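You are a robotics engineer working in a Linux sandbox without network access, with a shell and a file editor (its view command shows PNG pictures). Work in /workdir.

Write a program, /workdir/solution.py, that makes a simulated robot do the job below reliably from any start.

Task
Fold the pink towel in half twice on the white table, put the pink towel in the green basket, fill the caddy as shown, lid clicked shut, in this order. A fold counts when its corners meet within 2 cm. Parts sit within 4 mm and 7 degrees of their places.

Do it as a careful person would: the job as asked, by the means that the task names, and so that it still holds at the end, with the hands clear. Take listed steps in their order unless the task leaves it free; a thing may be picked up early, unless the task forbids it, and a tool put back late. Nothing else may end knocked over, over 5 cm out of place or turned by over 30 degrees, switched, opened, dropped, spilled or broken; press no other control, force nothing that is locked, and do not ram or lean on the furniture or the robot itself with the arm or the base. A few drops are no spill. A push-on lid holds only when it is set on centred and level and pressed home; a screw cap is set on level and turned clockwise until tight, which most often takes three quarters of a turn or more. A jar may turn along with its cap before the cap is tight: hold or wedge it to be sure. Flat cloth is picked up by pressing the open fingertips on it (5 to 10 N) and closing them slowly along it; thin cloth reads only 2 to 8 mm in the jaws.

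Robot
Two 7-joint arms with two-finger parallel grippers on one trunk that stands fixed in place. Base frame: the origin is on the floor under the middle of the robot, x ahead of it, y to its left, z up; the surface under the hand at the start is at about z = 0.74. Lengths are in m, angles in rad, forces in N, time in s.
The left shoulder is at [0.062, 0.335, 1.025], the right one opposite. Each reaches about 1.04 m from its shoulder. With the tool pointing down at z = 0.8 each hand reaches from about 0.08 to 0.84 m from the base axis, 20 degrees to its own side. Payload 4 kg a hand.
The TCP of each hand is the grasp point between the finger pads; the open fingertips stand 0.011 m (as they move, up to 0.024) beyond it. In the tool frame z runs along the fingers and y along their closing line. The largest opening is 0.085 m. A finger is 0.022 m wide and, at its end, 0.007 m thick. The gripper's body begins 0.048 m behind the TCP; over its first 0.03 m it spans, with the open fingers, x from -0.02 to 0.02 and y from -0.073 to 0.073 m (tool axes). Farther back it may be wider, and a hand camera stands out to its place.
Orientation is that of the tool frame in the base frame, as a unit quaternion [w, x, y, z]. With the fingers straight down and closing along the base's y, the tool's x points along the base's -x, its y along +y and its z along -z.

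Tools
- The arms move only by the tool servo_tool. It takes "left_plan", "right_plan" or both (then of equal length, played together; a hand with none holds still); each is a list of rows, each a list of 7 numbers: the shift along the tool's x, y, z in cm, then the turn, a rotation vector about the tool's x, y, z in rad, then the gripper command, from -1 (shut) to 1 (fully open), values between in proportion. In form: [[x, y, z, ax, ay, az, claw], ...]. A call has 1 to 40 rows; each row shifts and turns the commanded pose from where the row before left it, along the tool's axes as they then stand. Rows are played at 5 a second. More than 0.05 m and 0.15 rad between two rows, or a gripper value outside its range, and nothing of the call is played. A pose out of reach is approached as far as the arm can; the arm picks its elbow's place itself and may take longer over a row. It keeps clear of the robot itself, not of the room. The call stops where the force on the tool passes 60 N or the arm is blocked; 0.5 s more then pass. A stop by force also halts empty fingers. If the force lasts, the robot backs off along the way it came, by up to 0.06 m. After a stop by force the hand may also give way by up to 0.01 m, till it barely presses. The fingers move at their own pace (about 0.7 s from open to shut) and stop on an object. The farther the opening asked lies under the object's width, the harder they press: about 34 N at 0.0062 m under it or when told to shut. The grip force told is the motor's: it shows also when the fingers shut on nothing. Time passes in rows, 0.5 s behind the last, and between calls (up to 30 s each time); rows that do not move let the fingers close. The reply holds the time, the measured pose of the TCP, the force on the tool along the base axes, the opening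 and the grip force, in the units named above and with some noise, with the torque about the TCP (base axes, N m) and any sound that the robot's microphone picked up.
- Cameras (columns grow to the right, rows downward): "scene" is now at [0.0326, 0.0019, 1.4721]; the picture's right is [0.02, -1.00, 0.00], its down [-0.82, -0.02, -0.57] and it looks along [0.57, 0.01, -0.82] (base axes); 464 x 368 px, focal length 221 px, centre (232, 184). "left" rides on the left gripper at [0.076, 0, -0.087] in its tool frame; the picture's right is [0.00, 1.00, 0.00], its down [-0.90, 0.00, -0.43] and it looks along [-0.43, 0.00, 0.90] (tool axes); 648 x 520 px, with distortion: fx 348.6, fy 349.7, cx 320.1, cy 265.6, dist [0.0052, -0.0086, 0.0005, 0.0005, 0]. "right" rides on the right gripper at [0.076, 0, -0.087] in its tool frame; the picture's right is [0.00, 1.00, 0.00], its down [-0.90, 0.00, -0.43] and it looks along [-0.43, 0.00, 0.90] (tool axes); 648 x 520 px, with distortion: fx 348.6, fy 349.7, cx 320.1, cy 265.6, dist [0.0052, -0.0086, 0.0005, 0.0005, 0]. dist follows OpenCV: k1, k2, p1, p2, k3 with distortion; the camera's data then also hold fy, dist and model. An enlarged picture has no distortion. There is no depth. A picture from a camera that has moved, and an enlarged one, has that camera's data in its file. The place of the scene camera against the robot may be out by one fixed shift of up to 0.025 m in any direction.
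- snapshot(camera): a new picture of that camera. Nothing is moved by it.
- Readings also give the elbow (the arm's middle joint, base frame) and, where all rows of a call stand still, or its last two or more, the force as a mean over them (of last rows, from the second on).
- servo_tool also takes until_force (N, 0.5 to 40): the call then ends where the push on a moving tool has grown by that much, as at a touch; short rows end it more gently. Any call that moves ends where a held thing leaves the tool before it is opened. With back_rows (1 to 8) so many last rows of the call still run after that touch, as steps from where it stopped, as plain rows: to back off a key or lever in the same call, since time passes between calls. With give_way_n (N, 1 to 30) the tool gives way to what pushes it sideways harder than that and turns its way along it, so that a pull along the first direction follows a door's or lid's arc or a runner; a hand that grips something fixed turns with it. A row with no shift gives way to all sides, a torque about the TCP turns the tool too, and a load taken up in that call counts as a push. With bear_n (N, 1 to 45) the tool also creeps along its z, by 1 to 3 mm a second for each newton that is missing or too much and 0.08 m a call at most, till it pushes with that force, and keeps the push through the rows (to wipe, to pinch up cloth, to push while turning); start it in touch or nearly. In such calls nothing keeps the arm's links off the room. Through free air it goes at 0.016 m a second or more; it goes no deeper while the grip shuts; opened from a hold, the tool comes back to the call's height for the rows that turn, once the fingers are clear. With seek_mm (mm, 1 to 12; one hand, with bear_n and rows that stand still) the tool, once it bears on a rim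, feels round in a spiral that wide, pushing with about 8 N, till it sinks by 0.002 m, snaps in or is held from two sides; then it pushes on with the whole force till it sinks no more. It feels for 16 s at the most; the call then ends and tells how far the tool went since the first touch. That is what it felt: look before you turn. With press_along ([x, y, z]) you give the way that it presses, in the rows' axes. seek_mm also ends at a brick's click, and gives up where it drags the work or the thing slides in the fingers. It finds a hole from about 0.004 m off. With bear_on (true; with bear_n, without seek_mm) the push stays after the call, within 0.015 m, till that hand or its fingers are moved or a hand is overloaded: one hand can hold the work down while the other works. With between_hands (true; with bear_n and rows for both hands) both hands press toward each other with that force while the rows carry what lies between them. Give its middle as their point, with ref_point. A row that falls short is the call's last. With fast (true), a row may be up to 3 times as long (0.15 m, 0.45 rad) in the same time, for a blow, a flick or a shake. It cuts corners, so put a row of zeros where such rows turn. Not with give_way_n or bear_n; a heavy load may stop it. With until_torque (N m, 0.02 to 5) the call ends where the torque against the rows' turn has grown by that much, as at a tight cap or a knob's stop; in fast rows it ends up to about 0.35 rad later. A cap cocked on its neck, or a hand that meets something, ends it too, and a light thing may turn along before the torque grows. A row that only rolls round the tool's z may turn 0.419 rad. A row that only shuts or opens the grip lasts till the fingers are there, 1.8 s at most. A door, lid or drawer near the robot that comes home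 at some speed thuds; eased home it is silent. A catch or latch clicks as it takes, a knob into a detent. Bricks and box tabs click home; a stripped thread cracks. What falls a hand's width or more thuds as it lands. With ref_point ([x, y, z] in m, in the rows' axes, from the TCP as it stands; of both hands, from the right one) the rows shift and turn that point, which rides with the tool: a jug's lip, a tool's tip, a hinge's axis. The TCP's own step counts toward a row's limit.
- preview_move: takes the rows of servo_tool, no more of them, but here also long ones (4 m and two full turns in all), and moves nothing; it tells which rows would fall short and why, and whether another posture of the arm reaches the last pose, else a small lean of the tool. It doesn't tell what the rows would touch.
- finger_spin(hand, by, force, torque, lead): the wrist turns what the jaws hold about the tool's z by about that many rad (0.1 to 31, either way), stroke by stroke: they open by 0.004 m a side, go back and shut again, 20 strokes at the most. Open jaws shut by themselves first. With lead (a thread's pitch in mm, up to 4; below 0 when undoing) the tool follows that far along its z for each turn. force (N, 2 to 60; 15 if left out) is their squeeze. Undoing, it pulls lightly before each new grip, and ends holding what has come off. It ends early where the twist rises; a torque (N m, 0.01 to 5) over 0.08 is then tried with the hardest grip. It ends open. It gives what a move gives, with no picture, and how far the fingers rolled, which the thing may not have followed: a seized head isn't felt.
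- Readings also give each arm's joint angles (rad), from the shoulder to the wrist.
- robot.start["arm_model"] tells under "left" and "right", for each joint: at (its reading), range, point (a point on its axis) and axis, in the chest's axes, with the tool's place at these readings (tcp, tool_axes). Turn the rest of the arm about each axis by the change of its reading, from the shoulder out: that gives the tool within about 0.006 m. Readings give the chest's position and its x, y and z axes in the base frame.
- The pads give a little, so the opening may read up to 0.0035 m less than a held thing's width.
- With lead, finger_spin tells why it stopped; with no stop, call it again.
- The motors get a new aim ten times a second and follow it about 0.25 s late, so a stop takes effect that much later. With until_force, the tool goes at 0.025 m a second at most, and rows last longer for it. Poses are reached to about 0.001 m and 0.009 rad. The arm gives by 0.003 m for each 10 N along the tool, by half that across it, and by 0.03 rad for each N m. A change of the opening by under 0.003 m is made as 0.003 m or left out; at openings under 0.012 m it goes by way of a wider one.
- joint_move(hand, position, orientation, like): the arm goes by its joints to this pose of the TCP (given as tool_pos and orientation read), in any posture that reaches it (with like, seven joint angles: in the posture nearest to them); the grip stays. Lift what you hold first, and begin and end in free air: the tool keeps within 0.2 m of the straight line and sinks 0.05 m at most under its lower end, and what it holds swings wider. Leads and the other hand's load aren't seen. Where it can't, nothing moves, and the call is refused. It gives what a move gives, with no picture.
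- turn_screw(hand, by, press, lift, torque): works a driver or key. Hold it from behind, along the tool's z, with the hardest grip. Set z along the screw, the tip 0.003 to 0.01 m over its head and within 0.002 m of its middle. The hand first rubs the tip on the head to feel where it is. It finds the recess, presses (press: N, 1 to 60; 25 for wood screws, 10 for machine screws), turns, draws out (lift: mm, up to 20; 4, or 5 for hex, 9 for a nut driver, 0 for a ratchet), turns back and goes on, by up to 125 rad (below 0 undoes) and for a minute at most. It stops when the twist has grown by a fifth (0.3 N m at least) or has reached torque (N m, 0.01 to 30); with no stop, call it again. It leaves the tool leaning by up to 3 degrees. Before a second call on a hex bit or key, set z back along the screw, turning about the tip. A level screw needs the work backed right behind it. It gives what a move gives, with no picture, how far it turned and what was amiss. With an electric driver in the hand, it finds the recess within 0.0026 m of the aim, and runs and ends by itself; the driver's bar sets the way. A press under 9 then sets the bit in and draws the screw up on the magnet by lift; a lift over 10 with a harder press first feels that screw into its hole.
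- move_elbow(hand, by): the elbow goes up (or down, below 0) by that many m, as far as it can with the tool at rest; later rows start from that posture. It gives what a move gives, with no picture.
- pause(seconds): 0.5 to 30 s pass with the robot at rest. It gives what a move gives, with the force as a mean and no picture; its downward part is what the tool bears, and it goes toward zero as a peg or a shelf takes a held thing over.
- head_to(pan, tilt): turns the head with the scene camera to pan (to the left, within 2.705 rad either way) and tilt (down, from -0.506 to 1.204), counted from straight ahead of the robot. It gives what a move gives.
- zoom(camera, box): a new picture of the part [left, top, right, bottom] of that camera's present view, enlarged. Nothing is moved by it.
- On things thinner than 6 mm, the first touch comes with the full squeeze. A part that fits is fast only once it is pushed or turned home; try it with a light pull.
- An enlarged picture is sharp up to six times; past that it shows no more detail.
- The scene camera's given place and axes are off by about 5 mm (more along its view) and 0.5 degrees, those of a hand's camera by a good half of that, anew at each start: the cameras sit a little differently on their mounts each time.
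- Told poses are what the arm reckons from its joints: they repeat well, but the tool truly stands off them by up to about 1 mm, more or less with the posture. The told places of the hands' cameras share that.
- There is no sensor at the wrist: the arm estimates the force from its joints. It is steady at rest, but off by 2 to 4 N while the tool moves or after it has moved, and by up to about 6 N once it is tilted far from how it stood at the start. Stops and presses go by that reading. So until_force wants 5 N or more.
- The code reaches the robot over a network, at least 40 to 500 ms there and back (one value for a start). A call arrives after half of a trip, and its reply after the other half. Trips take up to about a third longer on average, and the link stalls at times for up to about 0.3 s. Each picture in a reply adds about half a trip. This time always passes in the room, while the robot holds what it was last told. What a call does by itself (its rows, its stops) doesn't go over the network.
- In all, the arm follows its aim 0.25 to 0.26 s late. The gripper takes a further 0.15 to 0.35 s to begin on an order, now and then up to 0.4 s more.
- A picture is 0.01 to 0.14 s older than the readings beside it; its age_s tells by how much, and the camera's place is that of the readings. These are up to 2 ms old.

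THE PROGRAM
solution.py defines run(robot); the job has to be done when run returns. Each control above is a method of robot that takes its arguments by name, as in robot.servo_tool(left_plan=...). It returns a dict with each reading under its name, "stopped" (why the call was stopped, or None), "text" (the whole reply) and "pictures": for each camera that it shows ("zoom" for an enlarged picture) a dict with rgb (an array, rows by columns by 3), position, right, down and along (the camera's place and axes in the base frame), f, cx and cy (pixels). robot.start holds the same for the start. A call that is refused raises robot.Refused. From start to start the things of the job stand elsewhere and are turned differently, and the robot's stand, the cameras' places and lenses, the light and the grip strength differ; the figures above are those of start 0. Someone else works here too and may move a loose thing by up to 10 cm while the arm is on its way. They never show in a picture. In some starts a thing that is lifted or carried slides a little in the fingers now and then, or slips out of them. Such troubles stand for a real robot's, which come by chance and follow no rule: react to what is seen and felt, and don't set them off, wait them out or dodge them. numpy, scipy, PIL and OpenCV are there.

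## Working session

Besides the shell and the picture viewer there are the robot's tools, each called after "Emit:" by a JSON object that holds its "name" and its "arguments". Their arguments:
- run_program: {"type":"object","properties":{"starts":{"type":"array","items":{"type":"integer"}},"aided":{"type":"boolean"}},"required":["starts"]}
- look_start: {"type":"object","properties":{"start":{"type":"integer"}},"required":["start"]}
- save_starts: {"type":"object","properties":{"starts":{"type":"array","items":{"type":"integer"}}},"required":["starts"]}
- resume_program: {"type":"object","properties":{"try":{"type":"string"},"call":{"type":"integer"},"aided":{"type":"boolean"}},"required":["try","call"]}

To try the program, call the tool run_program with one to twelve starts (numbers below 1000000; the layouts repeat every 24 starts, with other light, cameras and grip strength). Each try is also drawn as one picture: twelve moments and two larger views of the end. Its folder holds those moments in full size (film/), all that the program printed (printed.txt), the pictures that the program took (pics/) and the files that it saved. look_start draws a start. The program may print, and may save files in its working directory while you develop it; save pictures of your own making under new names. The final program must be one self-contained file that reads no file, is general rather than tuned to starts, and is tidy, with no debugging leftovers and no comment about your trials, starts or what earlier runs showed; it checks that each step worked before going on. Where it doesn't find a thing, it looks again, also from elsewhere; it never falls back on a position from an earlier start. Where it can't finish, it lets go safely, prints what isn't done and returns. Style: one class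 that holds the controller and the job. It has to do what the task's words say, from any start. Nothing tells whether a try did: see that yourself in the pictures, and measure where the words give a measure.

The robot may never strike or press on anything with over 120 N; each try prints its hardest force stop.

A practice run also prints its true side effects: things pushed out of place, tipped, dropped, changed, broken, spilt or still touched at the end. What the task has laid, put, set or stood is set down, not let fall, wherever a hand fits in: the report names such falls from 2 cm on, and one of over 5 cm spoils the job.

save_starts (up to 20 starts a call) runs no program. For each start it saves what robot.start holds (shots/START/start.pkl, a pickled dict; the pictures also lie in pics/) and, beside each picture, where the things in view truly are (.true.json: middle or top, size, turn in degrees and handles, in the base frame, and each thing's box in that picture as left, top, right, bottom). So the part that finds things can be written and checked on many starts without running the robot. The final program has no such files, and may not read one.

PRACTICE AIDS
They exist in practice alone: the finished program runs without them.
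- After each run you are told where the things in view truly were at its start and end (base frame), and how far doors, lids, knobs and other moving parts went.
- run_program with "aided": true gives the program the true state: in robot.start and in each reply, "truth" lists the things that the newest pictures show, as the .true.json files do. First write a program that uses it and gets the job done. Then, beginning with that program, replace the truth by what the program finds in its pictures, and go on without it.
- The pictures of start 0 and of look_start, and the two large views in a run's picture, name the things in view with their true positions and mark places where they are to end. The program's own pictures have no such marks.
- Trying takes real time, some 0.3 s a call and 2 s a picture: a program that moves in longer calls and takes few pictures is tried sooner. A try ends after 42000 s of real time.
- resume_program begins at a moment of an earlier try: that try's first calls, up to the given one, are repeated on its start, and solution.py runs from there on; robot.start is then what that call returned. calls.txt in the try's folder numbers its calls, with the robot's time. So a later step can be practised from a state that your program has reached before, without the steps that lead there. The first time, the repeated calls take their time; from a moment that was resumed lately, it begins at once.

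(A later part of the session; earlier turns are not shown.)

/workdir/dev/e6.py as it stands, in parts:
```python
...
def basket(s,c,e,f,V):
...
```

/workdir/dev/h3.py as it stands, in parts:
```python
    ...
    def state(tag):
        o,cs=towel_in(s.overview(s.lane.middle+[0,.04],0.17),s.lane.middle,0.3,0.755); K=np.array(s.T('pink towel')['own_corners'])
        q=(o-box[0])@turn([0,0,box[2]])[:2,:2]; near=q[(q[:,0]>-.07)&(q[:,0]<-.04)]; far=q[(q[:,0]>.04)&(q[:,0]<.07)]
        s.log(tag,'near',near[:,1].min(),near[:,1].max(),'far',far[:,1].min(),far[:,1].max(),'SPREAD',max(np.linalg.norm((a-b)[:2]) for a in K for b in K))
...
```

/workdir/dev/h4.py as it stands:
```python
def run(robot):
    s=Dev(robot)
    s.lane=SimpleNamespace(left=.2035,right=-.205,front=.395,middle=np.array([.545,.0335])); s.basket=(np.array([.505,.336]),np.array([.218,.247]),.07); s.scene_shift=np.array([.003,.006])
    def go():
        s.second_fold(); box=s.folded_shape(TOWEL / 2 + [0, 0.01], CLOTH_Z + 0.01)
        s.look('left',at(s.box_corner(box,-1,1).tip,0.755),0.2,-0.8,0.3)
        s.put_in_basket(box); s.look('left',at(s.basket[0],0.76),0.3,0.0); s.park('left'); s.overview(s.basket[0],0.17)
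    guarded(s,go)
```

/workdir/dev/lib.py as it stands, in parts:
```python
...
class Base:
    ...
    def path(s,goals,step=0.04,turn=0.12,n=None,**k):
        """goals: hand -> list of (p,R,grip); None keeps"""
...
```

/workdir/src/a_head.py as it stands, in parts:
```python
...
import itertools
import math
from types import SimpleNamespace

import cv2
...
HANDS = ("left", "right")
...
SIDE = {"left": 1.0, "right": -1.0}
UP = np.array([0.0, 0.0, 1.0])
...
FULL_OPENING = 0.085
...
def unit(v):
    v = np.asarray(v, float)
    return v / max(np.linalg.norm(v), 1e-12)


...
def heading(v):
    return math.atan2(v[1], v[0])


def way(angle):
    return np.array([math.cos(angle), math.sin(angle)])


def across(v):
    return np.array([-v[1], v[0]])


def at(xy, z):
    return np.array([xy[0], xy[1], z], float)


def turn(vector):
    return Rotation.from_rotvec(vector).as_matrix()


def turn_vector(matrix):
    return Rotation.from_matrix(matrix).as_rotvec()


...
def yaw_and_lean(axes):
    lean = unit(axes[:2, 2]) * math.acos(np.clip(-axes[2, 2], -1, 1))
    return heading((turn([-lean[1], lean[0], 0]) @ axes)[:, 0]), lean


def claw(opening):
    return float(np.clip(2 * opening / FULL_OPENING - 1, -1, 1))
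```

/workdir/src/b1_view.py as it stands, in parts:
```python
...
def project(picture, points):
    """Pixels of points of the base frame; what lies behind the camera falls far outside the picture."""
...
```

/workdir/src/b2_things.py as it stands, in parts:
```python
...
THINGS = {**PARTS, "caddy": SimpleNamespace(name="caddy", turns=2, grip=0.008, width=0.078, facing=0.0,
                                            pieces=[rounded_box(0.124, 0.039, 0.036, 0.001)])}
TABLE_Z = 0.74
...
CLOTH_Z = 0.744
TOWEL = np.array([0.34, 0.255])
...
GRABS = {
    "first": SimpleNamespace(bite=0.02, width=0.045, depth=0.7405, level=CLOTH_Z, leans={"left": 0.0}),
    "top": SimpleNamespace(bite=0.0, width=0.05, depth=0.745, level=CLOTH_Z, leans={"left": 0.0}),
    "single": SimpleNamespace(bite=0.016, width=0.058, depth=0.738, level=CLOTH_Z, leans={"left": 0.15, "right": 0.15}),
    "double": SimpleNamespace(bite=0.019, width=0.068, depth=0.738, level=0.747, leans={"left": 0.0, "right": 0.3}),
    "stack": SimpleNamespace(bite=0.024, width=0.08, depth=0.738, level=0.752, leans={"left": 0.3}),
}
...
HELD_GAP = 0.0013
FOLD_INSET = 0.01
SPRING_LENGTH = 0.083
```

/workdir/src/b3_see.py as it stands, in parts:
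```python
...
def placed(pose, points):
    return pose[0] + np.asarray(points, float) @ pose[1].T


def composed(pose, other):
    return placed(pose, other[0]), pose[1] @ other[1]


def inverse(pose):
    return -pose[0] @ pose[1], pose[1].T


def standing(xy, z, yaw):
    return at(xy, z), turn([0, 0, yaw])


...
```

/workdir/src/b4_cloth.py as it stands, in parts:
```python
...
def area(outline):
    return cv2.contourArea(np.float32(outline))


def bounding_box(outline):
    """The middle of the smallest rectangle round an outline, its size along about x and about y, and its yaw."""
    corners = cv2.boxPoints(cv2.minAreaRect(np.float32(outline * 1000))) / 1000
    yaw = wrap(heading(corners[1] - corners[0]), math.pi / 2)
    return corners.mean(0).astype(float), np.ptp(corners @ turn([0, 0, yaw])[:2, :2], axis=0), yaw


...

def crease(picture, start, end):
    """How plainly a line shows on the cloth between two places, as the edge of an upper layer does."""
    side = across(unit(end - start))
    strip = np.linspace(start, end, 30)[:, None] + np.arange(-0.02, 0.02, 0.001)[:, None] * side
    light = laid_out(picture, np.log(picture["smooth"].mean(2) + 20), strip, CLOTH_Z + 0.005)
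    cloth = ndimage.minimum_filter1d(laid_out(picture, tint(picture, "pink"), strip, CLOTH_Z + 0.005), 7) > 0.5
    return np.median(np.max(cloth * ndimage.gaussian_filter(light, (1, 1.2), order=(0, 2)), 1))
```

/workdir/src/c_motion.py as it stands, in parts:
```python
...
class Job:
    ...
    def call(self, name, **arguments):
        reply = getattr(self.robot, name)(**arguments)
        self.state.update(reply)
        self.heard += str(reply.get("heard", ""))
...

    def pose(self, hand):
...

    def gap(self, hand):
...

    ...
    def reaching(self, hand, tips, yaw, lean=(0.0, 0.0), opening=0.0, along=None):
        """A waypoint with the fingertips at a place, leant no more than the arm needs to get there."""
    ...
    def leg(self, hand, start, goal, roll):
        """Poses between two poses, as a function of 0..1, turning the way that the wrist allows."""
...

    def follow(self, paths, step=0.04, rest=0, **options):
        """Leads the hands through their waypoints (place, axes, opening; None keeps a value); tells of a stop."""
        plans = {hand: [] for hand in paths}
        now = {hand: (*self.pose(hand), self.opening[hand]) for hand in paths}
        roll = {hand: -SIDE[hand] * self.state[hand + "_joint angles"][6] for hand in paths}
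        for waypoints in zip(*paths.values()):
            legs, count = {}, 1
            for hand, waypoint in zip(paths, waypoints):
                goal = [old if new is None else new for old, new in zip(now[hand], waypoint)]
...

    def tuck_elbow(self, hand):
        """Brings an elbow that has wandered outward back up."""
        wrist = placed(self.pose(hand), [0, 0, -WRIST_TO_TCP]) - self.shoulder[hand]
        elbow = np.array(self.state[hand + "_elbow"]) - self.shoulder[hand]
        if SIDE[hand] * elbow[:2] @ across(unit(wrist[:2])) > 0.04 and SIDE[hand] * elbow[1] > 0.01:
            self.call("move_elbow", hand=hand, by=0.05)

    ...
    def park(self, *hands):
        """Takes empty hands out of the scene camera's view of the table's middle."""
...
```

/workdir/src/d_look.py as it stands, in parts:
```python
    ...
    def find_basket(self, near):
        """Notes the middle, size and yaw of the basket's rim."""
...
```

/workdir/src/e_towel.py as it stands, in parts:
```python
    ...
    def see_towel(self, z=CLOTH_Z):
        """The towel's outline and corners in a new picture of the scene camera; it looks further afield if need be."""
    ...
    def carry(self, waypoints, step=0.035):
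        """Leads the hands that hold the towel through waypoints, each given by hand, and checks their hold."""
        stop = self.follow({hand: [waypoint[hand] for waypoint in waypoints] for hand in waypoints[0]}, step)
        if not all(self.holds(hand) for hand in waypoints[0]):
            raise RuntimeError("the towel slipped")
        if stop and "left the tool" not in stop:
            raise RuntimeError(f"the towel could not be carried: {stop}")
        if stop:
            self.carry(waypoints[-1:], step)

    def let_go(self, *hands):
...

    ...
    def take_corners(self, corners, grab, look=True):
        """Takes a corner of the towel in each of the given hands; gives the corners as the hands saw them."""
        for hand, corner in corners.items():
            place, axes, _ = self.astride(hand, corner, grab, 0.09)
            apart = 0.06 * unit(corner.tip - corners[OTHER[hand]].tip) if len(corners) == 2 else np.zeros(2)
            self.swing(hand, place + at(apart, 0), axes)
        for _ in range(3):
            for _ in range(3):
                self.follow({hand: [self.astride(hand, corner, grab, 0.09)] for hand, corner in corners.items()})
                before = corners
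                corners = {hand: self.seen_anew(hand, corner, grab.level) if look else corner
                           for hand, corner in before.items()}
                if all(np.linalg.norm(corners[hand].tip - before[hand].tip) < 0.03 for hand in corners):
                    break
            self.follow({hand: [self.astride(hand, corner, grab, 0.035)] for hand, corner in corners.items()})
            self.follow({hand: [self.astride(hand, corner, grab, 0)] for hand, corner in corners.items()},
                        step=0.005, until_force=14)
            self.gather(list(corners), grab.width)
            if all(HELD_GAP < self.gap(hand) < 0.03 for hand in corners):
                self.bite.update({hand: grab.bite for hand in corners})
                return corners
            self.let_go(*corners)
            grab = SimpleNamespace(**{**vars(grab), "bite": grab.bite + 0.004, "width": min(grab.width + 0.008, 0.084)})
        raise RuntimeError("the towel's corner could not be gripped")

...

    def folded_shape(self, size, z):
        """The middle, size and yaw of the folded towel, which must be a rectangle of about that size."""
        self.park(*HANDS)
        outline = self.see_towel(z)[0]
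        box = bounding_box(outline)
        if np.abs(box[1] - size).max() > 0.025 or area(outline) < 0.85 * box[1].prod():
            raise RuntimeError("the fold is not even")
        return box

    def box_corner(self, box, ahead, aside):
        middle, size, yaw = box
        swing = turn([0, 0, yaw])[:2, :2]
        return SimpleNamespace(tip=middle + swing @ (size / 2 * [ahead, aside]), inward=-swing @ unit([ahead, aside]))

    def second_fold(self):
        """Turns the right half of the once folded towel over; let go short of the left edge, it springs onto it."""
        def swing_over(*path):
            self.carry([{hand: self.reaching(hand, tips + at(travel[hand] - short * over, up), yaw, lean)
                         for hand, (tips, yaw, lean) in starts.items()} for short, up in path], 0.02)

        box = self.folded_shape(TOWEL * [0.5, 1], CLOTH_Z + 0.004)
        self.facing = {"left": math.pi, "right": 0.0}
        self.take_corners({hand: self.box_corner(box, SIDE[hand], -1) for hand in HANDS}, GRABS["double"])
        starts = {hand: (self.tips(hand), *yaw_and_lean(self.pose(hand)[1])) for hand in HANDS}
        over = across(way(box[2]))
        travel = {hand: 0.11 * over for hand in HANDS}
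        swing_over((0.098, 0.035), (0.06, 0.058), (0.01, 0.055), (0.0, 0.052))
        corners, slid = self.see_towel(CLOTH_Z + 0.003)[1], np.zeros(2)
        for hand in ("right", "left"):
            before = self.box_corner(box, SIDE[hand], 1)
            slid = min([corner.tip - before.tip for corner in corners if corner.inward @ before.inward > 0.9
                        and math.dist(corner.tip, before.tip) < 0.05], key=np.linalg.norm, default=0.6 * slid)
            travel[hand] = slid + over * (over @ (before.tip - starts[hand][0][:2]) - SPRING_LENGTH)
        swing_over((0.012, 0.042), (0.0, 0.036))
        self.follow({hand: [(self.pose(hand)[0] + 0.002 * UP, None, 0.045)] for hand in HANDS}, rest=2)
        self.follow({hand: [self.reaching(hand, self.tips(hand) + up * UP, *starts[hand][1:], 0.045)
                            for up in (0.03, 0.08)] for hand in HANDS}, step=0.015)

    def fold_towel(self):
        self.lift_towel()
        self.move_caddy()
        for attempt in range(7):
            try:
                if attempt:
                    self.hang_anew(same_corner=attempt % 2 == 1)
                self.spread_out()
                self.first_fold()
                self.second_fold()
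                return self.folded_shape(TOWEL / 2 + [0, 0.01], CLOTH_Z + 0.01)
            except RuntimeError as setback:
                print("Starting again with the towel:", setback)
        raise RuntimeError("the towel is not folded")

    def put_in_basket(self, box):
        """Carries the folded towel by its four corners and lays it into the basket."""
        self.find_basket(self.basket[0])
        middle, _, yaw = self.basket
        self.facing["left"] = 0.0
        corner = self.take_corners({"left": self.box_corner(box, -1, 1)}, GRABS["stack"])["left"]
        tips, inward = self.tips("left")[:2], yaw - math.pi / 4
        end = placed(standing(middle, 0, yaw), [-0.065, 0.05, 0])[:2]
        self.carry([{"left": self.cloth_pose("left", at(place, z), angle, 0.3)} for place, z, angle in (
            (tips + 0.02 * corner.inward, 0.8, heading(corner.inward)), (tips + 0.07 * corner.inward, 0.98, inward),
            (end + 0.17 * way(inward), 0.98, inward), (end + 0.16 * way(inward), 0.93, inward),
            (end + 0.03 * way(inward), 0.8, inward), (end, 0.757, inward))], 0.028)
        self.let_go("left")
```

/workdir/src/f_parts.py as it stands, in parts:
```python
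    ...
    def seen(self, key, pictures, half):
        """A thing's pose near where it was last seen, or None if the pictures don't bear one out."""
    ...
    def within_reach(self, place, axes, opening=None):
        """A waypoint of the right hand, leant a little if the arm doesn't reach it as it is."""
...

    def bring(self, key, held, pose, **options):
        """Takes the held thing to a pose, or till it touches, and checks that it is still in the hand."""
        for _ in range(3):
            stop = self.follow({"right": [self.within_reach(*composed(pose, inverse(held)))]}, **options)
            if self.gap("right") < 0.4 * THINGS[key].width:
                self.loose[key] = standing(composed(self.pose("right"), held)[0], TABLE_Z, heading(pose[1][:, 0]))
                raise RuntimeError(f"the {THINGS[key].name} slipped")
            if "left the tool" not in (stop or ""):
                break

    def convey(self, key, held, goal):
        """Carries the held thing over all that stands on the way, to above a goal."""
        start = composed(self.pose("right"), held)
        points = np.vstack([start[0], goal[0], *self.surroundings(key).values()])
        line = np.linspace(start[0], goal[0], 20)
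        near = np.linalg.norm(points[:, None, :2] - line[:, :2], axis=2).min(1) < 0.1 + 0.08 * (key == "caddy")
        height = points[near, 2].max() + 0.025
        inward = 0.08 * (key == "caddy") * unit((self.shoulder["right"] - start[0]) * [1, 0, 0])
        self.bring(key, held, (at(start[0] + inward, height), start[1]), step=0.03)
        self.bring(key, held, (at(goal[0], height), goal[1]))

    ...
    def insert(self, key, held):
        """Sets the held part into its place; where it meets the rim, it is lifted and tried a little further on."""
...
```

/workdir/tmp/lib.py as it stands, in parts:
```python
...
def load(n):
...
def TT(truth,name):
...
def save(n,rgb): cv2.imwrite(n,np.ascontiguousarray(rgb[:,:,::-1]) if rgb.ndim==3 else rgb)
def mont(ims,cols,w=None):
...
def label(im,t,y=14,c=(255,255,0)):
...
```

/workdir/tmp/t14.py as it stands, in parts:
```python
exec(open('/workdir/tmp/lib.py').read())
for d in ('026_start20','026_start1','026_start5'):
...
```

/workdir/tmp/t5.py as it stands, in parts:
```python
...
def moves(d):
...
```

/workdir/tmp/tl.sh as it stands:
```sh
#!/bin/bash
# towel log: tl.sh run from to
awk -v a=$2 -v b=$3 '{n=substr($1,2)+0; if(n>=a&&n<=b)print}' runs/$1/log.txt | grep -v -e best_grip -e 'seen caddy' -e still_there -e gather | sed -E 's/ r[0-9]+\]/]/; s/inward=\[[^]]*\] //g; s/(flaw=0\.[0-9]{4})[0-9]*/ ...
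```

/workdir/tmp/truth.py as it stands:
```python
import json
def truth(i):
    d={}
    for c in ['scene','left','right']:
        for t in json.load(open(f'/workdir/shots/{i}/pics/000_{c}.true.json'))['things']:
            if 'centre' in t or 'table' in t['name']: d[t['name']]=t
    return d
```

View /workdir/runs/029_start9/film.png

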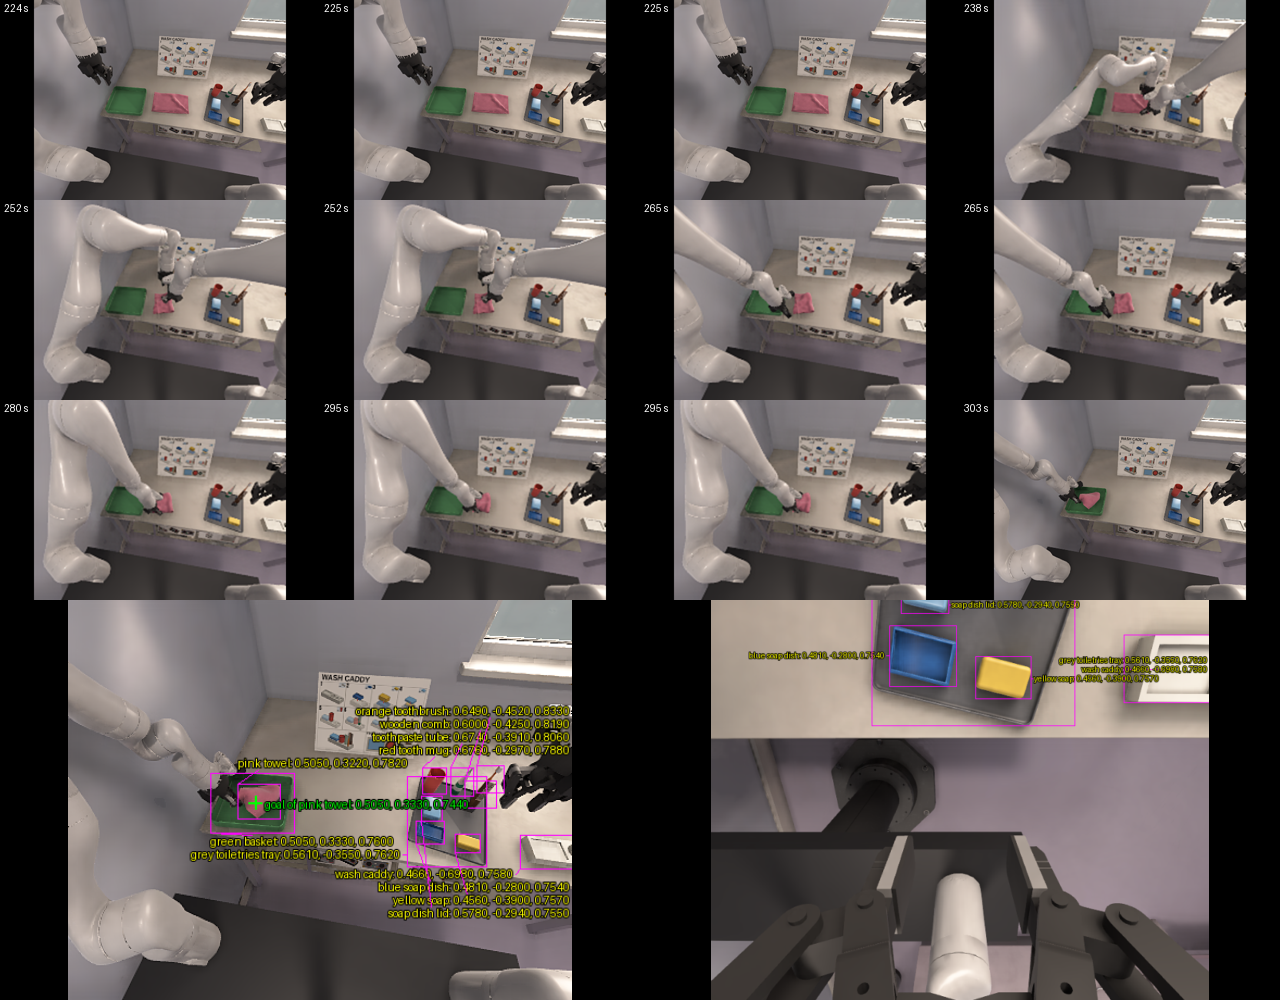

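```bash
cd /workdir; python3 tmp/mont.py tmp/m.png 3 520 runs/029_start9/my/{012_second_fold,019_folded_shape,023_go,029_seen_anew,036_seen_anew}.png runs/029_start9/film/11_303s.png; python3 - <<'E'
import pickle,numpy as np
f=open('/workdir/runs/029_start9/moves.pkl','rb')
while True:
    try: m=pickle.load(f)
    except EOFError: break
    if m[0]>=30: print(m[0],m[1],np.round(m[4]['left_tool_pos'],3),np.round(m[4]['left_elbow'],3),np.round(m[4]['left_joint angles'],2),m[4]['left_opening'],np.round(m[4]['left_force'],0))
E
```

```text
30 servo_tool [0.453 0.117 0.788] [0.276 0.237 1.373] [ 0.43  0.6  -0.06  2.15  0.02  0.09  0.09] 0.0804 [-1.  0. -1.]
31 servo_tool [0.453 0.117 0.755] [0.303 0.223 1.351] [ 0.44  0.68 -0.05  2.17  0.02 -0.01  0.09] 0.0804 [ 0. -1.  2.]
32 servo_tool [0.453 0.118 0.761] [0.298 0.225 1.356] [ 0.44  0.67 -0.05  2.17  0.02  0.    0.08] 0.0609 [ 0.  0. -1.]
33 servo_tool [0.454 0.118 0.762] [0.297 0.226 1.356] [ 0.43  0.66 -0.05  2.17  0.02  0.01  0.08] 0.0852 [ 0. -1. -2.]
34 servo_tool [0.454 0.118 0.822] [0.248 0.251 1.393] [ 0.42  0.51 -0.06  2.13  0.01  0.2   0.08] 0.0852 [ 0.  1. -1.]
35 servo_tool [0.456 0.115 0.843] [0.234 0.258 1.401] [ 0.42  0.46 -0.07  2.1   0.01  0.27  0.08] 0.0852 [ 0. -1. -2.]
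37 servo_tool [0.462 0.12  0.787] [0.288 0.25  1.37 ] [ 0.36  0.61 -0.11  2.12  0.05  0.13  0.16] 0.0852 [ 0.  1. -2.]
38 servo_tool [0.462 0.12  0.755] [0.313 0.24  1.349] [ 0.36  0.69 -0.1   2.14  0.05  0.01  0.16] 0.0796 [-0.  0.  6.]
39 servo_tool [0.459 0.122 0.766] [0.303 0.245 1.358] [ 0.36  0.66 -0.1   2.16  0.05  0.02  0.16] 0.0109 [ 0. -0.  6.]
40 servo_tool [0.456 0.365 0.822] [0.235 0.434 1.393] [-0.51  0.51 -0.31  2.16 -0.26  0.33  1.19] 0.0109 [-2.  0. -2.]
41 move_elbow [0.456 0.366 0.822] [0.236 0.434 1.393] [-0.51  0.51 -0.31  2.16 -0.26  0.33  1.2 ] 0.0109 [ 0.  1. -1.]
```

View /workdir/tmp/m.png

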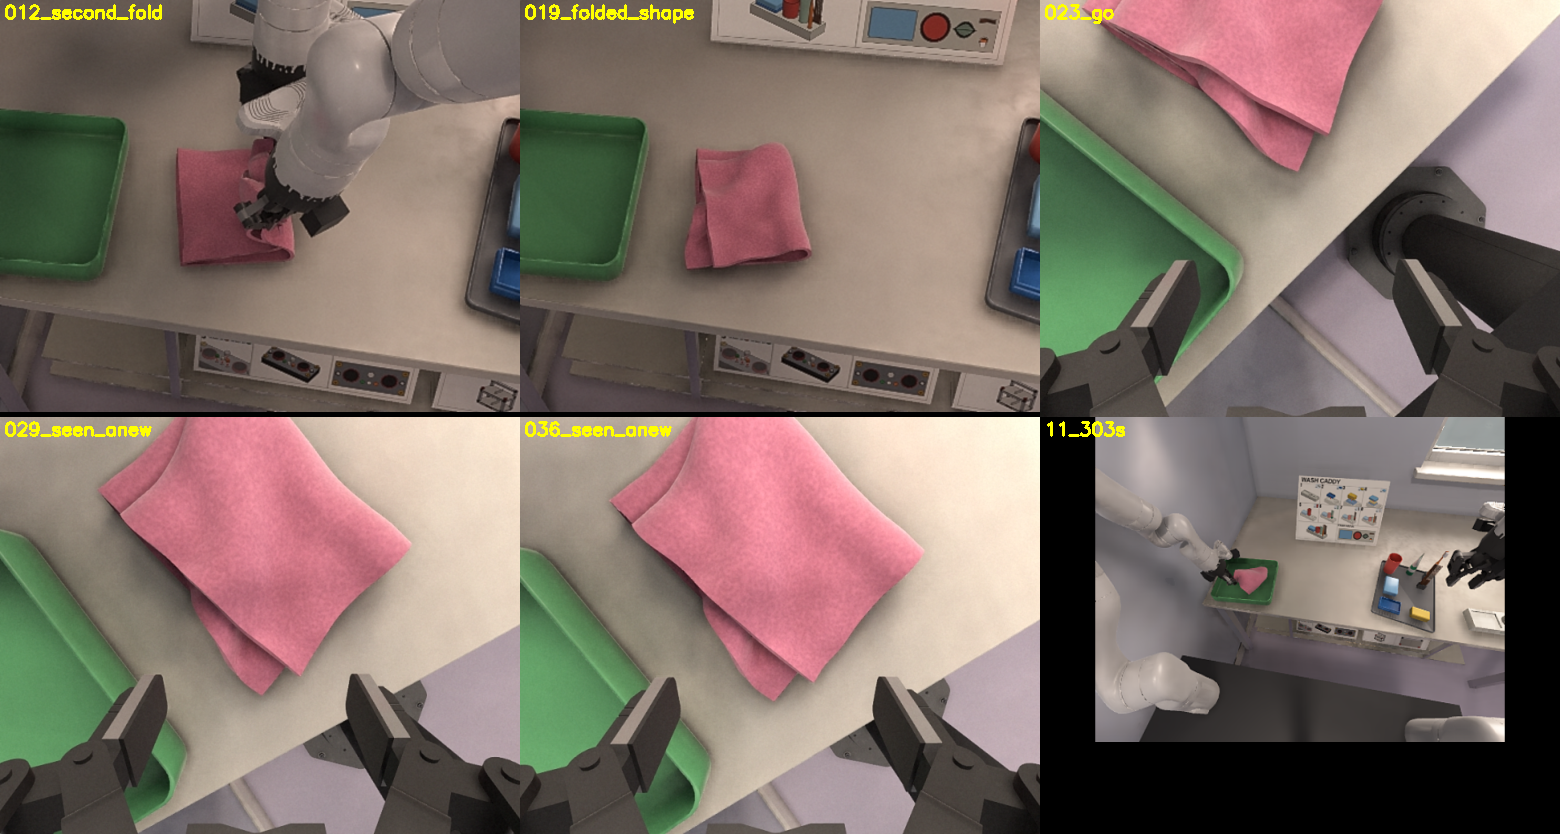

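```bash
cd /workdir; tmp/tl.sh 026_start9 72 93 200; tmp/tl.sh 026_start9 172 183 200 | grep -v '>' | tail -9;  tmp/tl.sh 026_start9 258 271 200 | grep -v '>' | tail -9
```

```text
[73 184s] TOWEL [0.446 -0.082 0.743] [0.462 0.176 0.752] [0.696 0.176 0.758] [0.689 -0.076 0.755] top 0.758
[73 184s] near_corners {left:<tip=[0.464 0.1831] angle=1.661 flaw=0.0002> right:<tip=[0.4462 -0.0796] angle=1.582 flaw=0.0002>}
[77 195s] seen_anew left [0.464 0.1831] -> <tip=[0.4602 0.1785] angle=1.565 flaw=0.0002>
[78 195s] seen_anew right [0.4462 -0.0796] -> <tip=[0.4482 -0.0836] angle=1.571 flaw=5.03e-31>
[81 204s] take_corners {left:<tip=[0.4602 0.1785] angle=1.565 flaw=0.0002> right:<tip=[0.4482 -0.0836] angle=1.571 flaw=5.03e-31>} gaps (0.0041 0.0065) ([0.4723 0.1544 0.7416] [0.4634 -0.0597 0.7422])
[81 204s] hang_and_lay 0.2143
[82 211s] carry (0.0041 0.0065) ([0.6794 0.1402 0.8343] [0.6789 -0.0752 0.8333])
[83 211s] TOWEL [0.666 -0.091 0.833] [0.668 0.153 0.836] [0.454 0.147 0.743] [0.475 -0.111 0.743] top 0.849
[83 211s] near_corners {left:<tip=[0.4527 0.1484] angle=1.557 flaw=0.0002> right:<tip=[0.4741 -0.115] angle=1.576 flaw=0.0002>}
[84 214s] carry (0.0041 0.0065) ([0.5344 0.1309 0.8149] [0.5524 -0.0848 0.8142])
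[85 214s] TOWEL [0.541 -0.101 0.814] [0.522 0.142 0.818] [0.454 0.147 0.743] [0.475 -0.111 0.743] top 0.831
[85 214s] near_corners {left:<tip=[0.4527 0.1489] angle=1.546 flaw=0.0002> right:<tip=[0.4742 -0.1153] angle=1.559 flaw=0.0002>}
[86 216s] carry (0.0041 0.0065) ([0.4647 0.1236 0.7545] [0.4817 -0.0903 0.7544])
[86 216s] let_go left right
[88 219s] second_fold
[92 224s] TOWEL [0.468 -0.102 0.755] [0.454 0.141 0.751] [0.454 0.147 0.743] [0.475 -0.111 0.743] top 0.77
[92 224s] folded_shape ([0.5454 0.0217] [0.1794 0.2624] 0.06053)
[172 423s] carry (0.0044 0.0041) ([0.6789 0.14 0.8333] [0.6795 -0.0736 0.8333])
[173 423s] TOWEL [0.453 -0.1 0.743] [0.45 0.159 0.746] [0.663 0.154 0.843] [0.667 -0.085 0.832] top 0.848
[174 425s] carry (0.0044 0.0041) ([0.5313 0.1389 0.8154] [0.5318 -0.0757 0.816])
[175 425s] TOWEL [0.453 -0.1 0.743] [0.45 0.159 0.746] [0.516 0.153 0.826] [0.519 -0.087 0.815] top 0.831
[176 427s] carry (0.0044 0.0041) ([0.4613 0.1383 0.7547] [0.4631 -0.0757 0.755])
[176 427s] let_go left right
[178 431s] second_fold
[182 437s] TOWEL [0.453 -0.1 0.743] [0.448 0.159 0.746] [0.449 0.152 0.766] [0.451 -0.088 0.749] top 0.768
[182 437s] folded_shape ([0.5338 0.0297] [0.177 0.2624] 0.008547)
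[260 644s] carry (0.0041 0.006) ([0.68 0.1406 0.8322] [0.6803 -0.0762 0.8334])
[261 644s] TOWEL [0.668 -0.09 0.833] [0.668 0.153 0.838] [0.45 0.146 0.744] [0.471 -0.111 0.744] top 0.846
[262 647s] carry (0.0041 0.006) ([0.5316 0.1304 0.8164] [0.5484 -0.0852 0.8152])
[263 647s] TOWEL [0.538 -0.1 0.816] [0.519 0.142 0.822] [0.45 0.146 0.744] [0.471 -0.111 0.744] top 0.83
[264 649s] carry (0.0041 0.006) ([0.4627 0.1241 0.7557] [0.4797 -0.0908 0.7556])
[264 649s] let_go left right
[266 652s] second_fold
[270 658s] TOWEL [0.466 -0.102 0.756] [0.453 0.143 0.75] [0.448 0.145 0.744] [0.469 -0.112 0.744] top 0.768
[270 658s] folded_shape ([0.5411 0.0209] [0.1793 0.2633] 0.05791)
```

```bash
cd /workdir; python3 - <<'E'
import sys; sys.path.insert(0,'tmp')
from truth import truth
import numpy as np, math
for i in range(24):
    T=truth(i); b=T['green basket']; tr=T['grey toiletries tray']; tb=[t for n,t in T.items() if 'table' in n][0]; tw=T['pink towel']
    ty=tb.get('top',tb.get('centre'))
    by=math.radians(b['yaw']+90); left=b['centre'][1]-0.125*math.cos(by)-0.11*abs(math.sin(by))
    yw=math.radians(tr['yaw']+90); R=np.array([[math.cos(yw),-math.sin(yw)],[math.sin(yw),math.cos(yw)]])
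    cs=np.array(tr['centre'][:2])+np.array([[-.15,.12],[.05,.12],[.15,.12]])@R.T
    print(i,'table',ty[:2],'basket',b['centre'][:2],b['yaw']+90,'left %.3f'%left,'wallroom %.3f'%(ty[1]+.8-b['centre'][1]-.125),'tray',cs[:,1].round(3),'width %.3f'%(left-cs[:2,1].max()),'c2',tw['own_corners'][2][:2],'mug',T['red tooth mug']['centre'][:2],'tube',T['toothpaste tube']['centre'][:2])
E
```

```text
0 table [0.73, -0.31] basket [0.473, 0.22] -4.0 left 0.088 wallroom 0.145 tray [-0.17  -0.212 -0.233] width 0.258 c2 [0.443, -0.177] mug [0.657, -0.263] tube [0.496, -0.453]
1 table [0.73, -0.31] basket [0.479, 0.34] -4.0 left 0.208 wallroom 0.025 tray [-0.205 -0.25  -0.273] width 0.413 c2 [0.444, -0.128] mug [0.645, -0.296] tube [0.569, -0.382]
2 table [0.68, -0.21] basket [0.424, 0.423] -9.0 left 0.282 wallroom 0.042 tray [-0.164 -0.15  -0.143] width 0.432 c2 [0.366, -0.005] mug [0.557, -0.218] tube [0.573, -0.073]
3 table [0.78, -0.11] basket [0.515, 0.506] -6.0 left 0.370 wallroom 0.059 tray [-0.02  -0.01  -0.004] width 0.380 c2 [0.494, 0.099] mug [0.59, 0.034] tube [0.521, -0.236]
4 table [0.73, -0.31] basket [0.473, 0.264] -7.0 left 0.127 wallroom 0.101 tray [-0.169 -0.148 -0.138] width 0.275 c2 [0.404, -0.158] mug [0.64, -0.269] tube [0.537, -0.351]
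5 table [0.63, -0.26] basket [0.392, 0.378] 1.0 left 0.251 wallroom 0.037 tray [-0.136 -0.174 -0.193] width 0.387 c2 [0.362, -0.144] mug [0.526, -0.246] tube [0.421, -0.308]
6 table [0.78, -0.26] basket [0.507, 0.388] 4.0 left 0.256 wallroom 0.027 tray [-0.162 -0.152 -0.146] width 0.407 c2 [0.476, -0.103] mug [0.678, -0.228] tube [0.547, -0.334]
7 table [0.68, -0.31] basket [0.416, 0.31] 0.0 left 0.185 wallroom 0.055 tray [-0.2 -0.2 -0.2] width 0.385 c2 [0.309, -0.09] mug [0.508, -0.17] tube [0.598, -0.304]
8 table [0.78, -0.31] basket [0.522, 0.251] 0.0 left 0.126 wallroom 0.114 tray [-0.215 -0.246 -0.262] width 0.341 c2 [0.547, -0.153] mug [0.67, -0.316] tube [0.695, -0.406]
9 table [0.78, -0.31] basket [0.505, 0.333] 4.0 left 0.201 wallroom 0.032 tray [-0.204 -0.249 -0.272] width 0.405 c2 [0.465, -0.153] mug [0.676, -0.297] tube [0.674, -0.391]
10 table [0.73, -0.21] basket [0.456, 0.418] -1.0 left 0.291 wallroom 0.047 tray [-0.142 -0.124 -0.115] width 0.415 c2 [0.421, -0.016] mug [0.616, -0.162] tube [0.601, -0.075]
11 table [0.73, -0.26] basket [0.463, 0.36] 3.0 left 0.229 wallroom 0.055 tray [-0.196 -0.196 -0.196] width 0.425 c2 [0.426, -0.07] mug [0.641, -0.252] tube [0.515, -0.379]
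12 table [0.68, -0.31] basket [0.409, 0.326] -3.0 left 0.195 wallroom 0.039 tray [-0.202 -0.206 -0.208] width 0.398 c2 [0.355, -0.139] mug [0.492, -0.17] tube [0.446, -0.397]
13 table [0.78, -0.21] basket [0.516, 0.428] 7.0 left 0.291 wallroom 0.037 tray [-0.132 -0.122 -0.116] width 0.412 c2 [0.444, -0.026] mug [0.687, -0.166] tube [0.637, -0.078]
14 table [0.73, -0.21] basket [0.489, 0.419] 0.0 left 0.294 wallroom 0.046 tray [-0.133 -0.144 -0.149] width 0.427 c2 [0.41, -0.001] mug [0.6, -0.074] tube [0.58, -0.271]
15 table [0.68, -0.31] basket [0.416, 0.336] -2.0 left 0.207 wallroom 0.029 tray [-0.22  -0.241 -0.251] width 0.427 c2 [0.371, -0.142] mug [0.502, -0.169] tube [0.454, -0.374]
16 table [0.78, -0.31] basket [0.527, 0.295] 1.0 left 0.168 wallroom 0.070 tray [-0.219 -0.215 -0.213] width 0.383 c2 [0.507, -0.19] mug [0.659, -0.302] tube [0.522, -0.411]
17 table [0.68, -0.01] basket [0.41, 0.602] -1.0 left 0.475 wallroom 0.063 tray [0.065 0.083 0.092] width 0.392 c2 [0.346, 0.163] mug [0.598, -0.033] tube [0.469, 0.131]
18 table [0.78, -0.01] basket [0.526, 0.603] 2.0 left 0.474 wallroom 0.062 tray [0.136 0.136 0.136] width 0.338 c2 [0.502, 0.167] mug [0.675, 0.056] tube [0.522, -0.077]
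19 table [0.73, -0.26] basket [0.451, 0.39] 1.0 left 0.263 wallroom 0.025 tray [-0.156 -0.201 -0.224] width 0.419 c2 [0.394, -0.081] mug [0.645, -0.253] tube [0.491, -0.387]
20 table [0.73, -0.31] basket [0.462, 0.342] -1.0 left 0.215 wallroom 0.023 tray [-0.195 -0.188 -0.185] width 0.403 c2 [0.414, -0.121] mug [0.608, -0.283] tube [0.51, -0.371]
21 table [0.78, -0.31] basket [0.527, 0.315] 8.0 left 0.176 wallroom 0.050 tray [-0.236 -0.232 -0.23 ] width 0.408 c2 [0.497, -0.156] mug [0.679, -0.319] tube [0.52, -0.183]
22 table [0.78, -0.31] basket [0.53, 0.296] 2.0 left 0.167 wallroom 0.069 tray [-0.237 -0.244 -0.247] width 0.404 c2 [0.425, -0.138] mug [0.691, -0.344] tube [0.543, -0.452]
23 table [0.63, -0.16] basket [0.386, 0.478] 0.0 left 0.353 wallroom 0.037 tray [-0.038 -0.02  -0.011] width 0.373 c2 [0.383, 0.005] mug [0.51, -0.061] tube [0.412, -0.205]
```

```bash
cd /workdir; grep -B1 "!! folded_shape" runs/026_start9/log.txt | grep TOWEL | cut -c1-150; for r in 018 019 020 021 022 028; do echo $r; grep -h -E "TOWEL|corners" runs/${r}_start9/log.txt | tail -1 | cut -c1-200; done; ls runs/026_start9/my | grep folded_shape.png | tr '\n' ' '
```

```text
[107 260s r1589]   TOWEL [0.451 0.2 0.755] [0.442 0.132 0.749] [0.443 0.134 0.743] [0.453 0.182 0.755] open 0.31 top 0.774
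[197 471s r3262]   TOWEL [0.455 0.199 0.775] [0.446 0.16 0.744] [0.447 0.159 0.75] [0.451 0.201 0.77] open 0.28 top 0.797
[285 693s r5127]   TOWEL [0.449 0.201 0.752] [0.45 0.131 0.749] [0.447 0.13 0.743] [0.449 0.162 0.747] open 0.32 top 0.779
018
019
020
021
022
028
[12 252s r170]  TOWEL [0.454 0.079 0.798] [0.452 0.141 0.75] [0.452 0.146 0.743] [0.462 0.081 0.769] open 0.27 top 0.802
092_folded_shape.png 107_folded_shape.png 182_folded_shape.png 197_folded_shape.png 270_folded_shape.png 285_folded_shape.png 
```

```bash
cd /workdir; cat > tmp/t15.py <<'E'
exec(open('/workdir/tmp/lib.py').read())
ims=[]
for n in ('026_start9/my/107_folded_shape','026_start9/my/197_folded_shape','026_start9/my/285_folded_shape','027_start9/my/020_state','029_start9/my/019_folded_shape','029_start9/my/012_second_fold'):
    p,t,_,_=load('runs/'+n); c=project(p,[[0.51,0.09,0.75]])[0]; r=p['f']*0.14/0.87
    M=np.array([[250/r,0,250-c[0]*250/r],[0,250/r,210-c[1]*250/r]])
    im=cv2.warpAffine(p['rgb'],M,(500,420),flags=cv2.INTER_CUBIC); im=np.uint8(np.clip(im*1.5,0,255))
    for k,q in enumerate(project(p,TT(t,'pink towel')['own_corners'])):
        u=M@[*q,1]; cv2.circle(im,(int(u[0]),int(u[1])),2,(0,255,255),-1); cv2.putText(im,str(k),(int(u[0])-12,int(u[1])+12),0,.4,(0,255,255))
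    ims.append(label(im,n[:3]+n[-18:]))
save('tmp/m.png',mont(ims,3))
E
python3 tmp/t15.py
```

```text
(no output)
```

View /workdir/tmp/m.png

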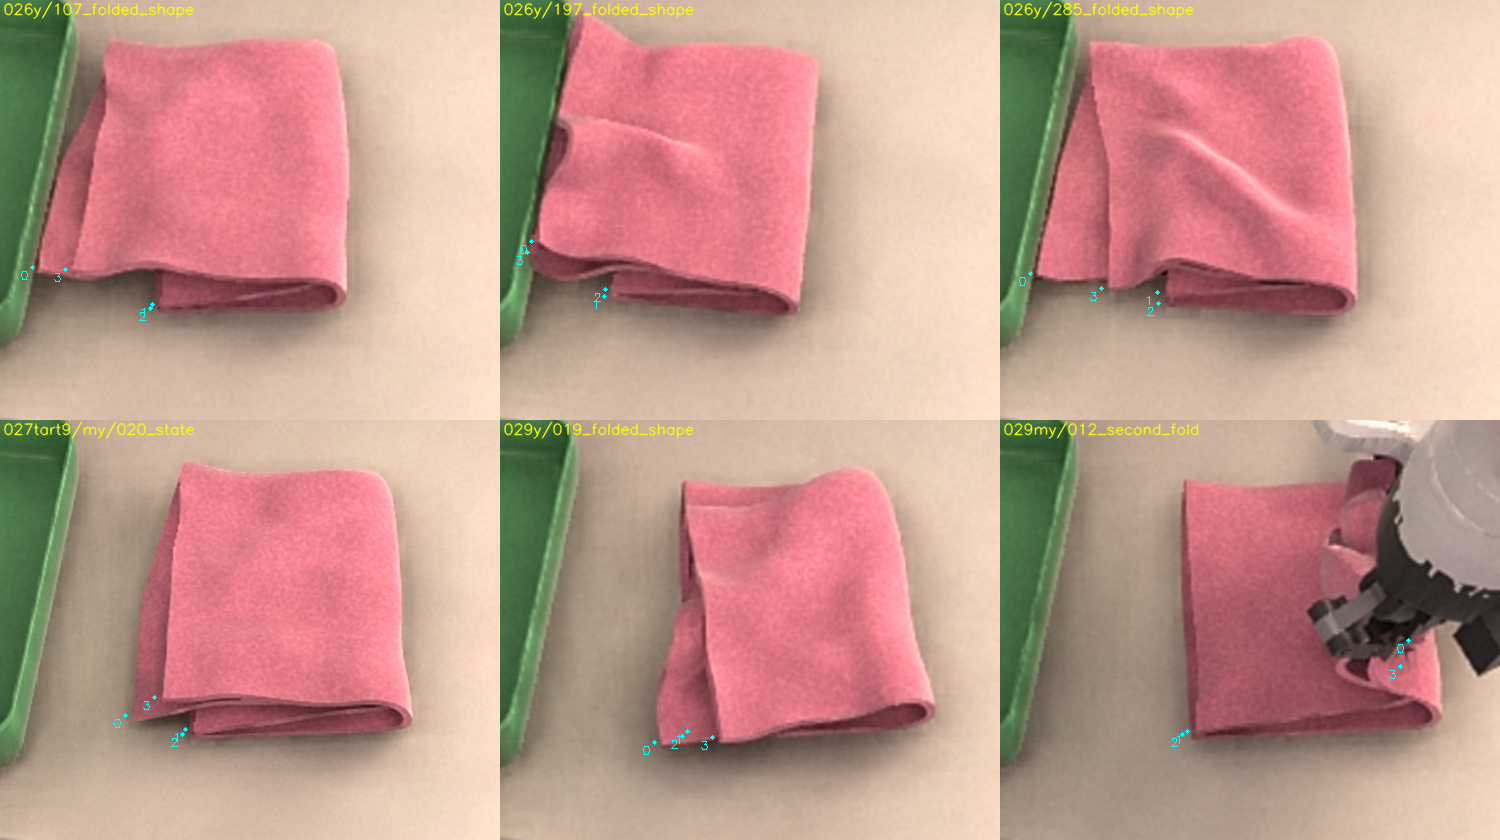

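```bash
cd /workdir; python3 - <<'E'
s=open('src/c_motion.py').read()
a=s.index('    def follow(self'); b=s.index('    def tuck_elbow')
s=s[:a]+'''    def rows(self, paths, step):
        """Each hand's servo rows through its waypoints, the waypoint that each row is bound for, and the last places."""
        plans, bound = {hand: [] for hand in paths}, []
        now = {hand: (*self.pose(hand), self.opening[hand]) for hand in paths}
        roll = {hand: -SIDE[hand] * self.state[hand + "_joint angles"][6] for hand in paths}
        for number, waypoints in enumerate(zip(*paths.values())):
            legs, count = {}, 1
            for hand, waypoint in zip(paths, waypoints):
                goal = [old if new is None else new for old, new in zip(now[hand], waypoint)]
                between, angle, roll[hand] = self.leg(hand, now[hand][:2], goal[:2], roll[hand])
                count = max(count, math.ceil(np.linalg.norm(goal[0] - now[hand][0]) / step), math.ceil(angle / 0.14))
                legs[hand] = between, now[hand][2], goal[2]
                now[hand] = goal
            bound += [number] * count
            for hand, (between, first, last) in legs.items():
                for i in range(count):
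                    (place, axes), (next_place, next_axes) = between(i / count), between((i + 1) / count)
                    plans[hand].append([*(100 * axes.T @ (next_place - place)), *turn_vector(axes.T @ next_axes),
                                        claw(first + (last - first) * (i + 1) / count)])
        return plans, bound, {hand: goal[0] for hand, goal in now.items()}

    def follow(self, paths, step=0.04, rest=0, resumes=6, **options):
        """Leads the hands through their waypoints (place, axes, opening; None keeps a value); tells of a stop.

        A stop for a thing that left the tool doesn't count while the fingers still have something between them.
        """
        plans, bound, ends = self.rows(paths, step)
        for plan in plans.values():
            plan += [[0.0] * 6 + plan[-1][6:]] * rest
        for first in range(0, len(bound) + rest, 40):
            part = {hand: np.array(plan[first:first + 40]).tolist() for hand, plan in plans.items()}
            reply = self.call("servo_tool", **{hand + "_plan": plan for hand, plan in part.items()}, **options)
            row = re.search(r"row (\\d+)", reply["stopped"] or "")
            row = max(int(row[1]) - 1, 0) if row else -1
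            for hand, plan in part.items():
                self.opening[hand] = (plan[min(row, len(plan) - 1)][6] + 1) / 2 * FULL_OPENING
            if reply["stopped"] or "out of reach" in reply["text"]:
                break
        if resumes and "left the tool" in (reply["stopped"] or "") and min(map(self.gap, paths)) > HELD_GAP:
            number = bound[min(first + max(row, 0), len(bound) - 1)]
            return self.follow({hand: path[number:] for hand, path in paths.items()}, step, rest, resumes - 1, **options)
        short = any(np.linalg.norm(self.pose(hand)[0] - ends[hand]) > 0.008 for hand in paths)
        if "left" in paths:
            self.tuck_elbow("left")
        return reply["stopped"] or ("a hand fell short" if short else None)

'''+s[b:]
open('src/c_motion.py','w').write(s)
s=open('src/a_head.py').read().replace("import math\n","import math\nimport re\n"); open('src/a_head.py','w').write(s)
s=open('src/e_towel.py').read()
s=s.replace('''        if stop and "left the tool" not in stop:
            raise RuntimeError(f"the towel could not be carried: {stop}")
        if stop:
            self.carry(waypoints[-1:], step)
''','''        if stop:
            raise RuntimeError(f"the towel could not be carried: {stop}")
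''')
a=s.index('    def folded_shape(self'); b=s.index('    def fold_towel(self):')
s=s[:a]+'''    def folded_shape(self, size, z):
        """The corners of the folded towel, which must be a rectangle of about that size, by side: (ahead, left)."""
        self.park(*HANDS)
        outline, corners = self.see_towel(z)
        middle, found, yaw = bounding_box(outline)
        if np.abs(found - size).max() > 0.025 or area(outline) < 0.85 * found.prod():
            raise RuntimeError("the fold is not even")
        swing = turn([0, 0, yaw])[:2, :2]
        shape = {side: SimpleNamespace(tip=middle + swing @ (found / 2 * side), inward=-swing @ unit(side))
                 for side in itertools.product((1, -1), repeat=2)}
        for corner in shape.values():
            corner.tip = corner.tip + strayed(corner, corners, 0.025, np.zeros(2))
        return shape

    def second_fold(self):
        """Turns the right half of the once folded towel over; let go short of the left edge, it springs onto it."""
        def swing_over(*path):
            self.carry([{hand: self.reaching(hand, tips + at(travel[hand] - short * over, up), yaw, lean)
                         for hand, (tips, yaw, lean) in starts.items()} for short, up in path], 0.02)

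        shape = self.folded_shape(TOWEL * [0.5, 1], CLOTH_Z + 0.004)
        self.facing = {"left": math.pi, "right": 0.0}
        self.take_corners({hand: shape[SIDE[hand], -1] for hand in HANDS}, GRABS["double"])
        starts = {hand: (self.tips(hand), *yaw_and_lean(self.pose(hand)[1])) for hand in HANDS}
        over = unit(sum(side[1] * corner.tip for side, corner in shape.items()))
        apart = {hand: -0.005 * SIDE[hand] * across(over) for hand in HANDS}
        travel = {hand: 0.1 * over + apart[hand] for hand in HANDS}
        swing_over((0.088, 0.035), (0.05, 0.062), (0.0, 0.066))
        corners, slid = self.see_towel(CLOTH_Z + 0.004)[1], np.zeros(2)
        for hand in ("right", "left"):
            goal = shape[SIDE[hand], 1]
            slid = strayed(goal, corners, 0.05, 0.5 * slid)
            travel[hand] = slid + apart[hand] + over * (over @ (goal.tip - starts[hand][0][:2]) - SPRING_LENGTH)
        swing_over((0.0, 0.055))
        self.follow({hand: [(self.pose(hand)[0] + 0.002 * UP, None, 0.06)] for hand in HANDS}, rest=2)
        self.follow({hand: [self.reaching(hand, self.tips(hand) + up * UP, *starts[hand][1:], 0.06)
                            for up in (0.03, 0.08)] for hand in HANDS}, step=0.015)

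'''+s[b:]
a=s.index('    def put_in_basket(self')
s=s[:a]+'''    def put_in_basket(self, shape):
        """Carries the folded towel by its four corners and lays it into the basket."""
        self.find_basket(self.basket[0])
        middle, _, yaw = self.basket
        self.facing["left"] = 0.0
        corner = self.take_corners({"left": shape[-1, 1]}, GRABS["stack"])["left"]
        tips, inward = self.tips("left")[:2], yaw - math.pi / 4
        end = placed(standing(middle, 0, yaw), [-0.06, 0.04, 0])[:2]
        self.carry([{"left": self.reaching("left", at(place, z), angle, (0.1, 0.0))} for place, z, angle in (
            (tips + 0.02 * corner.inward, 0.8, heading(corner.inward)), (tips + 0.07 * corner.inward, 0.98, inward),
            (end + 0.17 * way(inward), 0.98, inward), (end + 0.16 * way(inward), 0.93, inward),
            (end + 0.03 * way(inward), 0.8, inward), (end, 0.757, inward))], 0.028)
        self.let_go("left")
'''
open('src/e_towel.py','w').write(s)
s=open('src/b4_cloth.py').read()
s=s.replace('''



def crease(''','''

def strayed(corner, corners, reach, otherwise):
    """How far from where it was expected a corner lies among those that were seen."""
    return min((other.tip - corner.tip for other in corners if other.inward @ corner.inward > 0.9
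                and math.dist(other.tip, corner.tip) < reach), key=np.linalg.norm, default=otherwise)


def crease(''')
open('src/b4_cloth.py','w').write(s)
s=open('src/b2_things.py').read().replace("SPRING_LENGTH = 0.083","SPRING_LENGTH = 0.09").replace('level=0.752, leans={"left": 0.3}','level=0.752, leans={"left": 0.15}'); open('src/b2_things.py','w').write(s)
s=open('src/f_parts.py').read()
a=s.index('        for _ in range(3):\n            stop = self.follow({"right": [self.within_reach(*composed'); b=s.index('    def convey(')
s=s[:a]+'''        self.follow({"right": [self.within_reach(*composed(pose, inverse(held)))]}, **options)
        if self.gap("right") < 0.4 * THINGS[key].width:
            self.loose[key] = standing(composed(self.pose("right"), held)[0], TABLE_Z, heading(pose[1][:, 0]))
            raise RuntimeError(f"the {THINGS[key].name} slipped")

'''+s[b:]
open('src/f_parts.py','w').write(s)
E
sed -i 's/s.look(.left.,at(s.box_corner(box,-1,1).tip,0.755),0.2,-0.8,0.3)/pass/' dev/h4.py; dev/build.sh dev/h4.py; grep -h -o "stopped in row[^;|]*" runs/02[4-9]*/log.txt | sed -E 's/[0-9]+/N/g' | sort | uniq -c
```

```text
      4 stopped in row N (left hand): the arm was blocked (upper arm on something outside)
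     15 stopped in row N (left hand): the force on the tool changed by as much as was asked
      1 stopped in row N (left hand): the force on the tool passed its limit at N N (the readings are from after the
      8 stopped in row N (left hand): the held thing left the tool
     84 stopped in row N (right hand): the force on the tool changed by as much as was asked
      1 stopped in row N (right hand): the held thing left the tool
```

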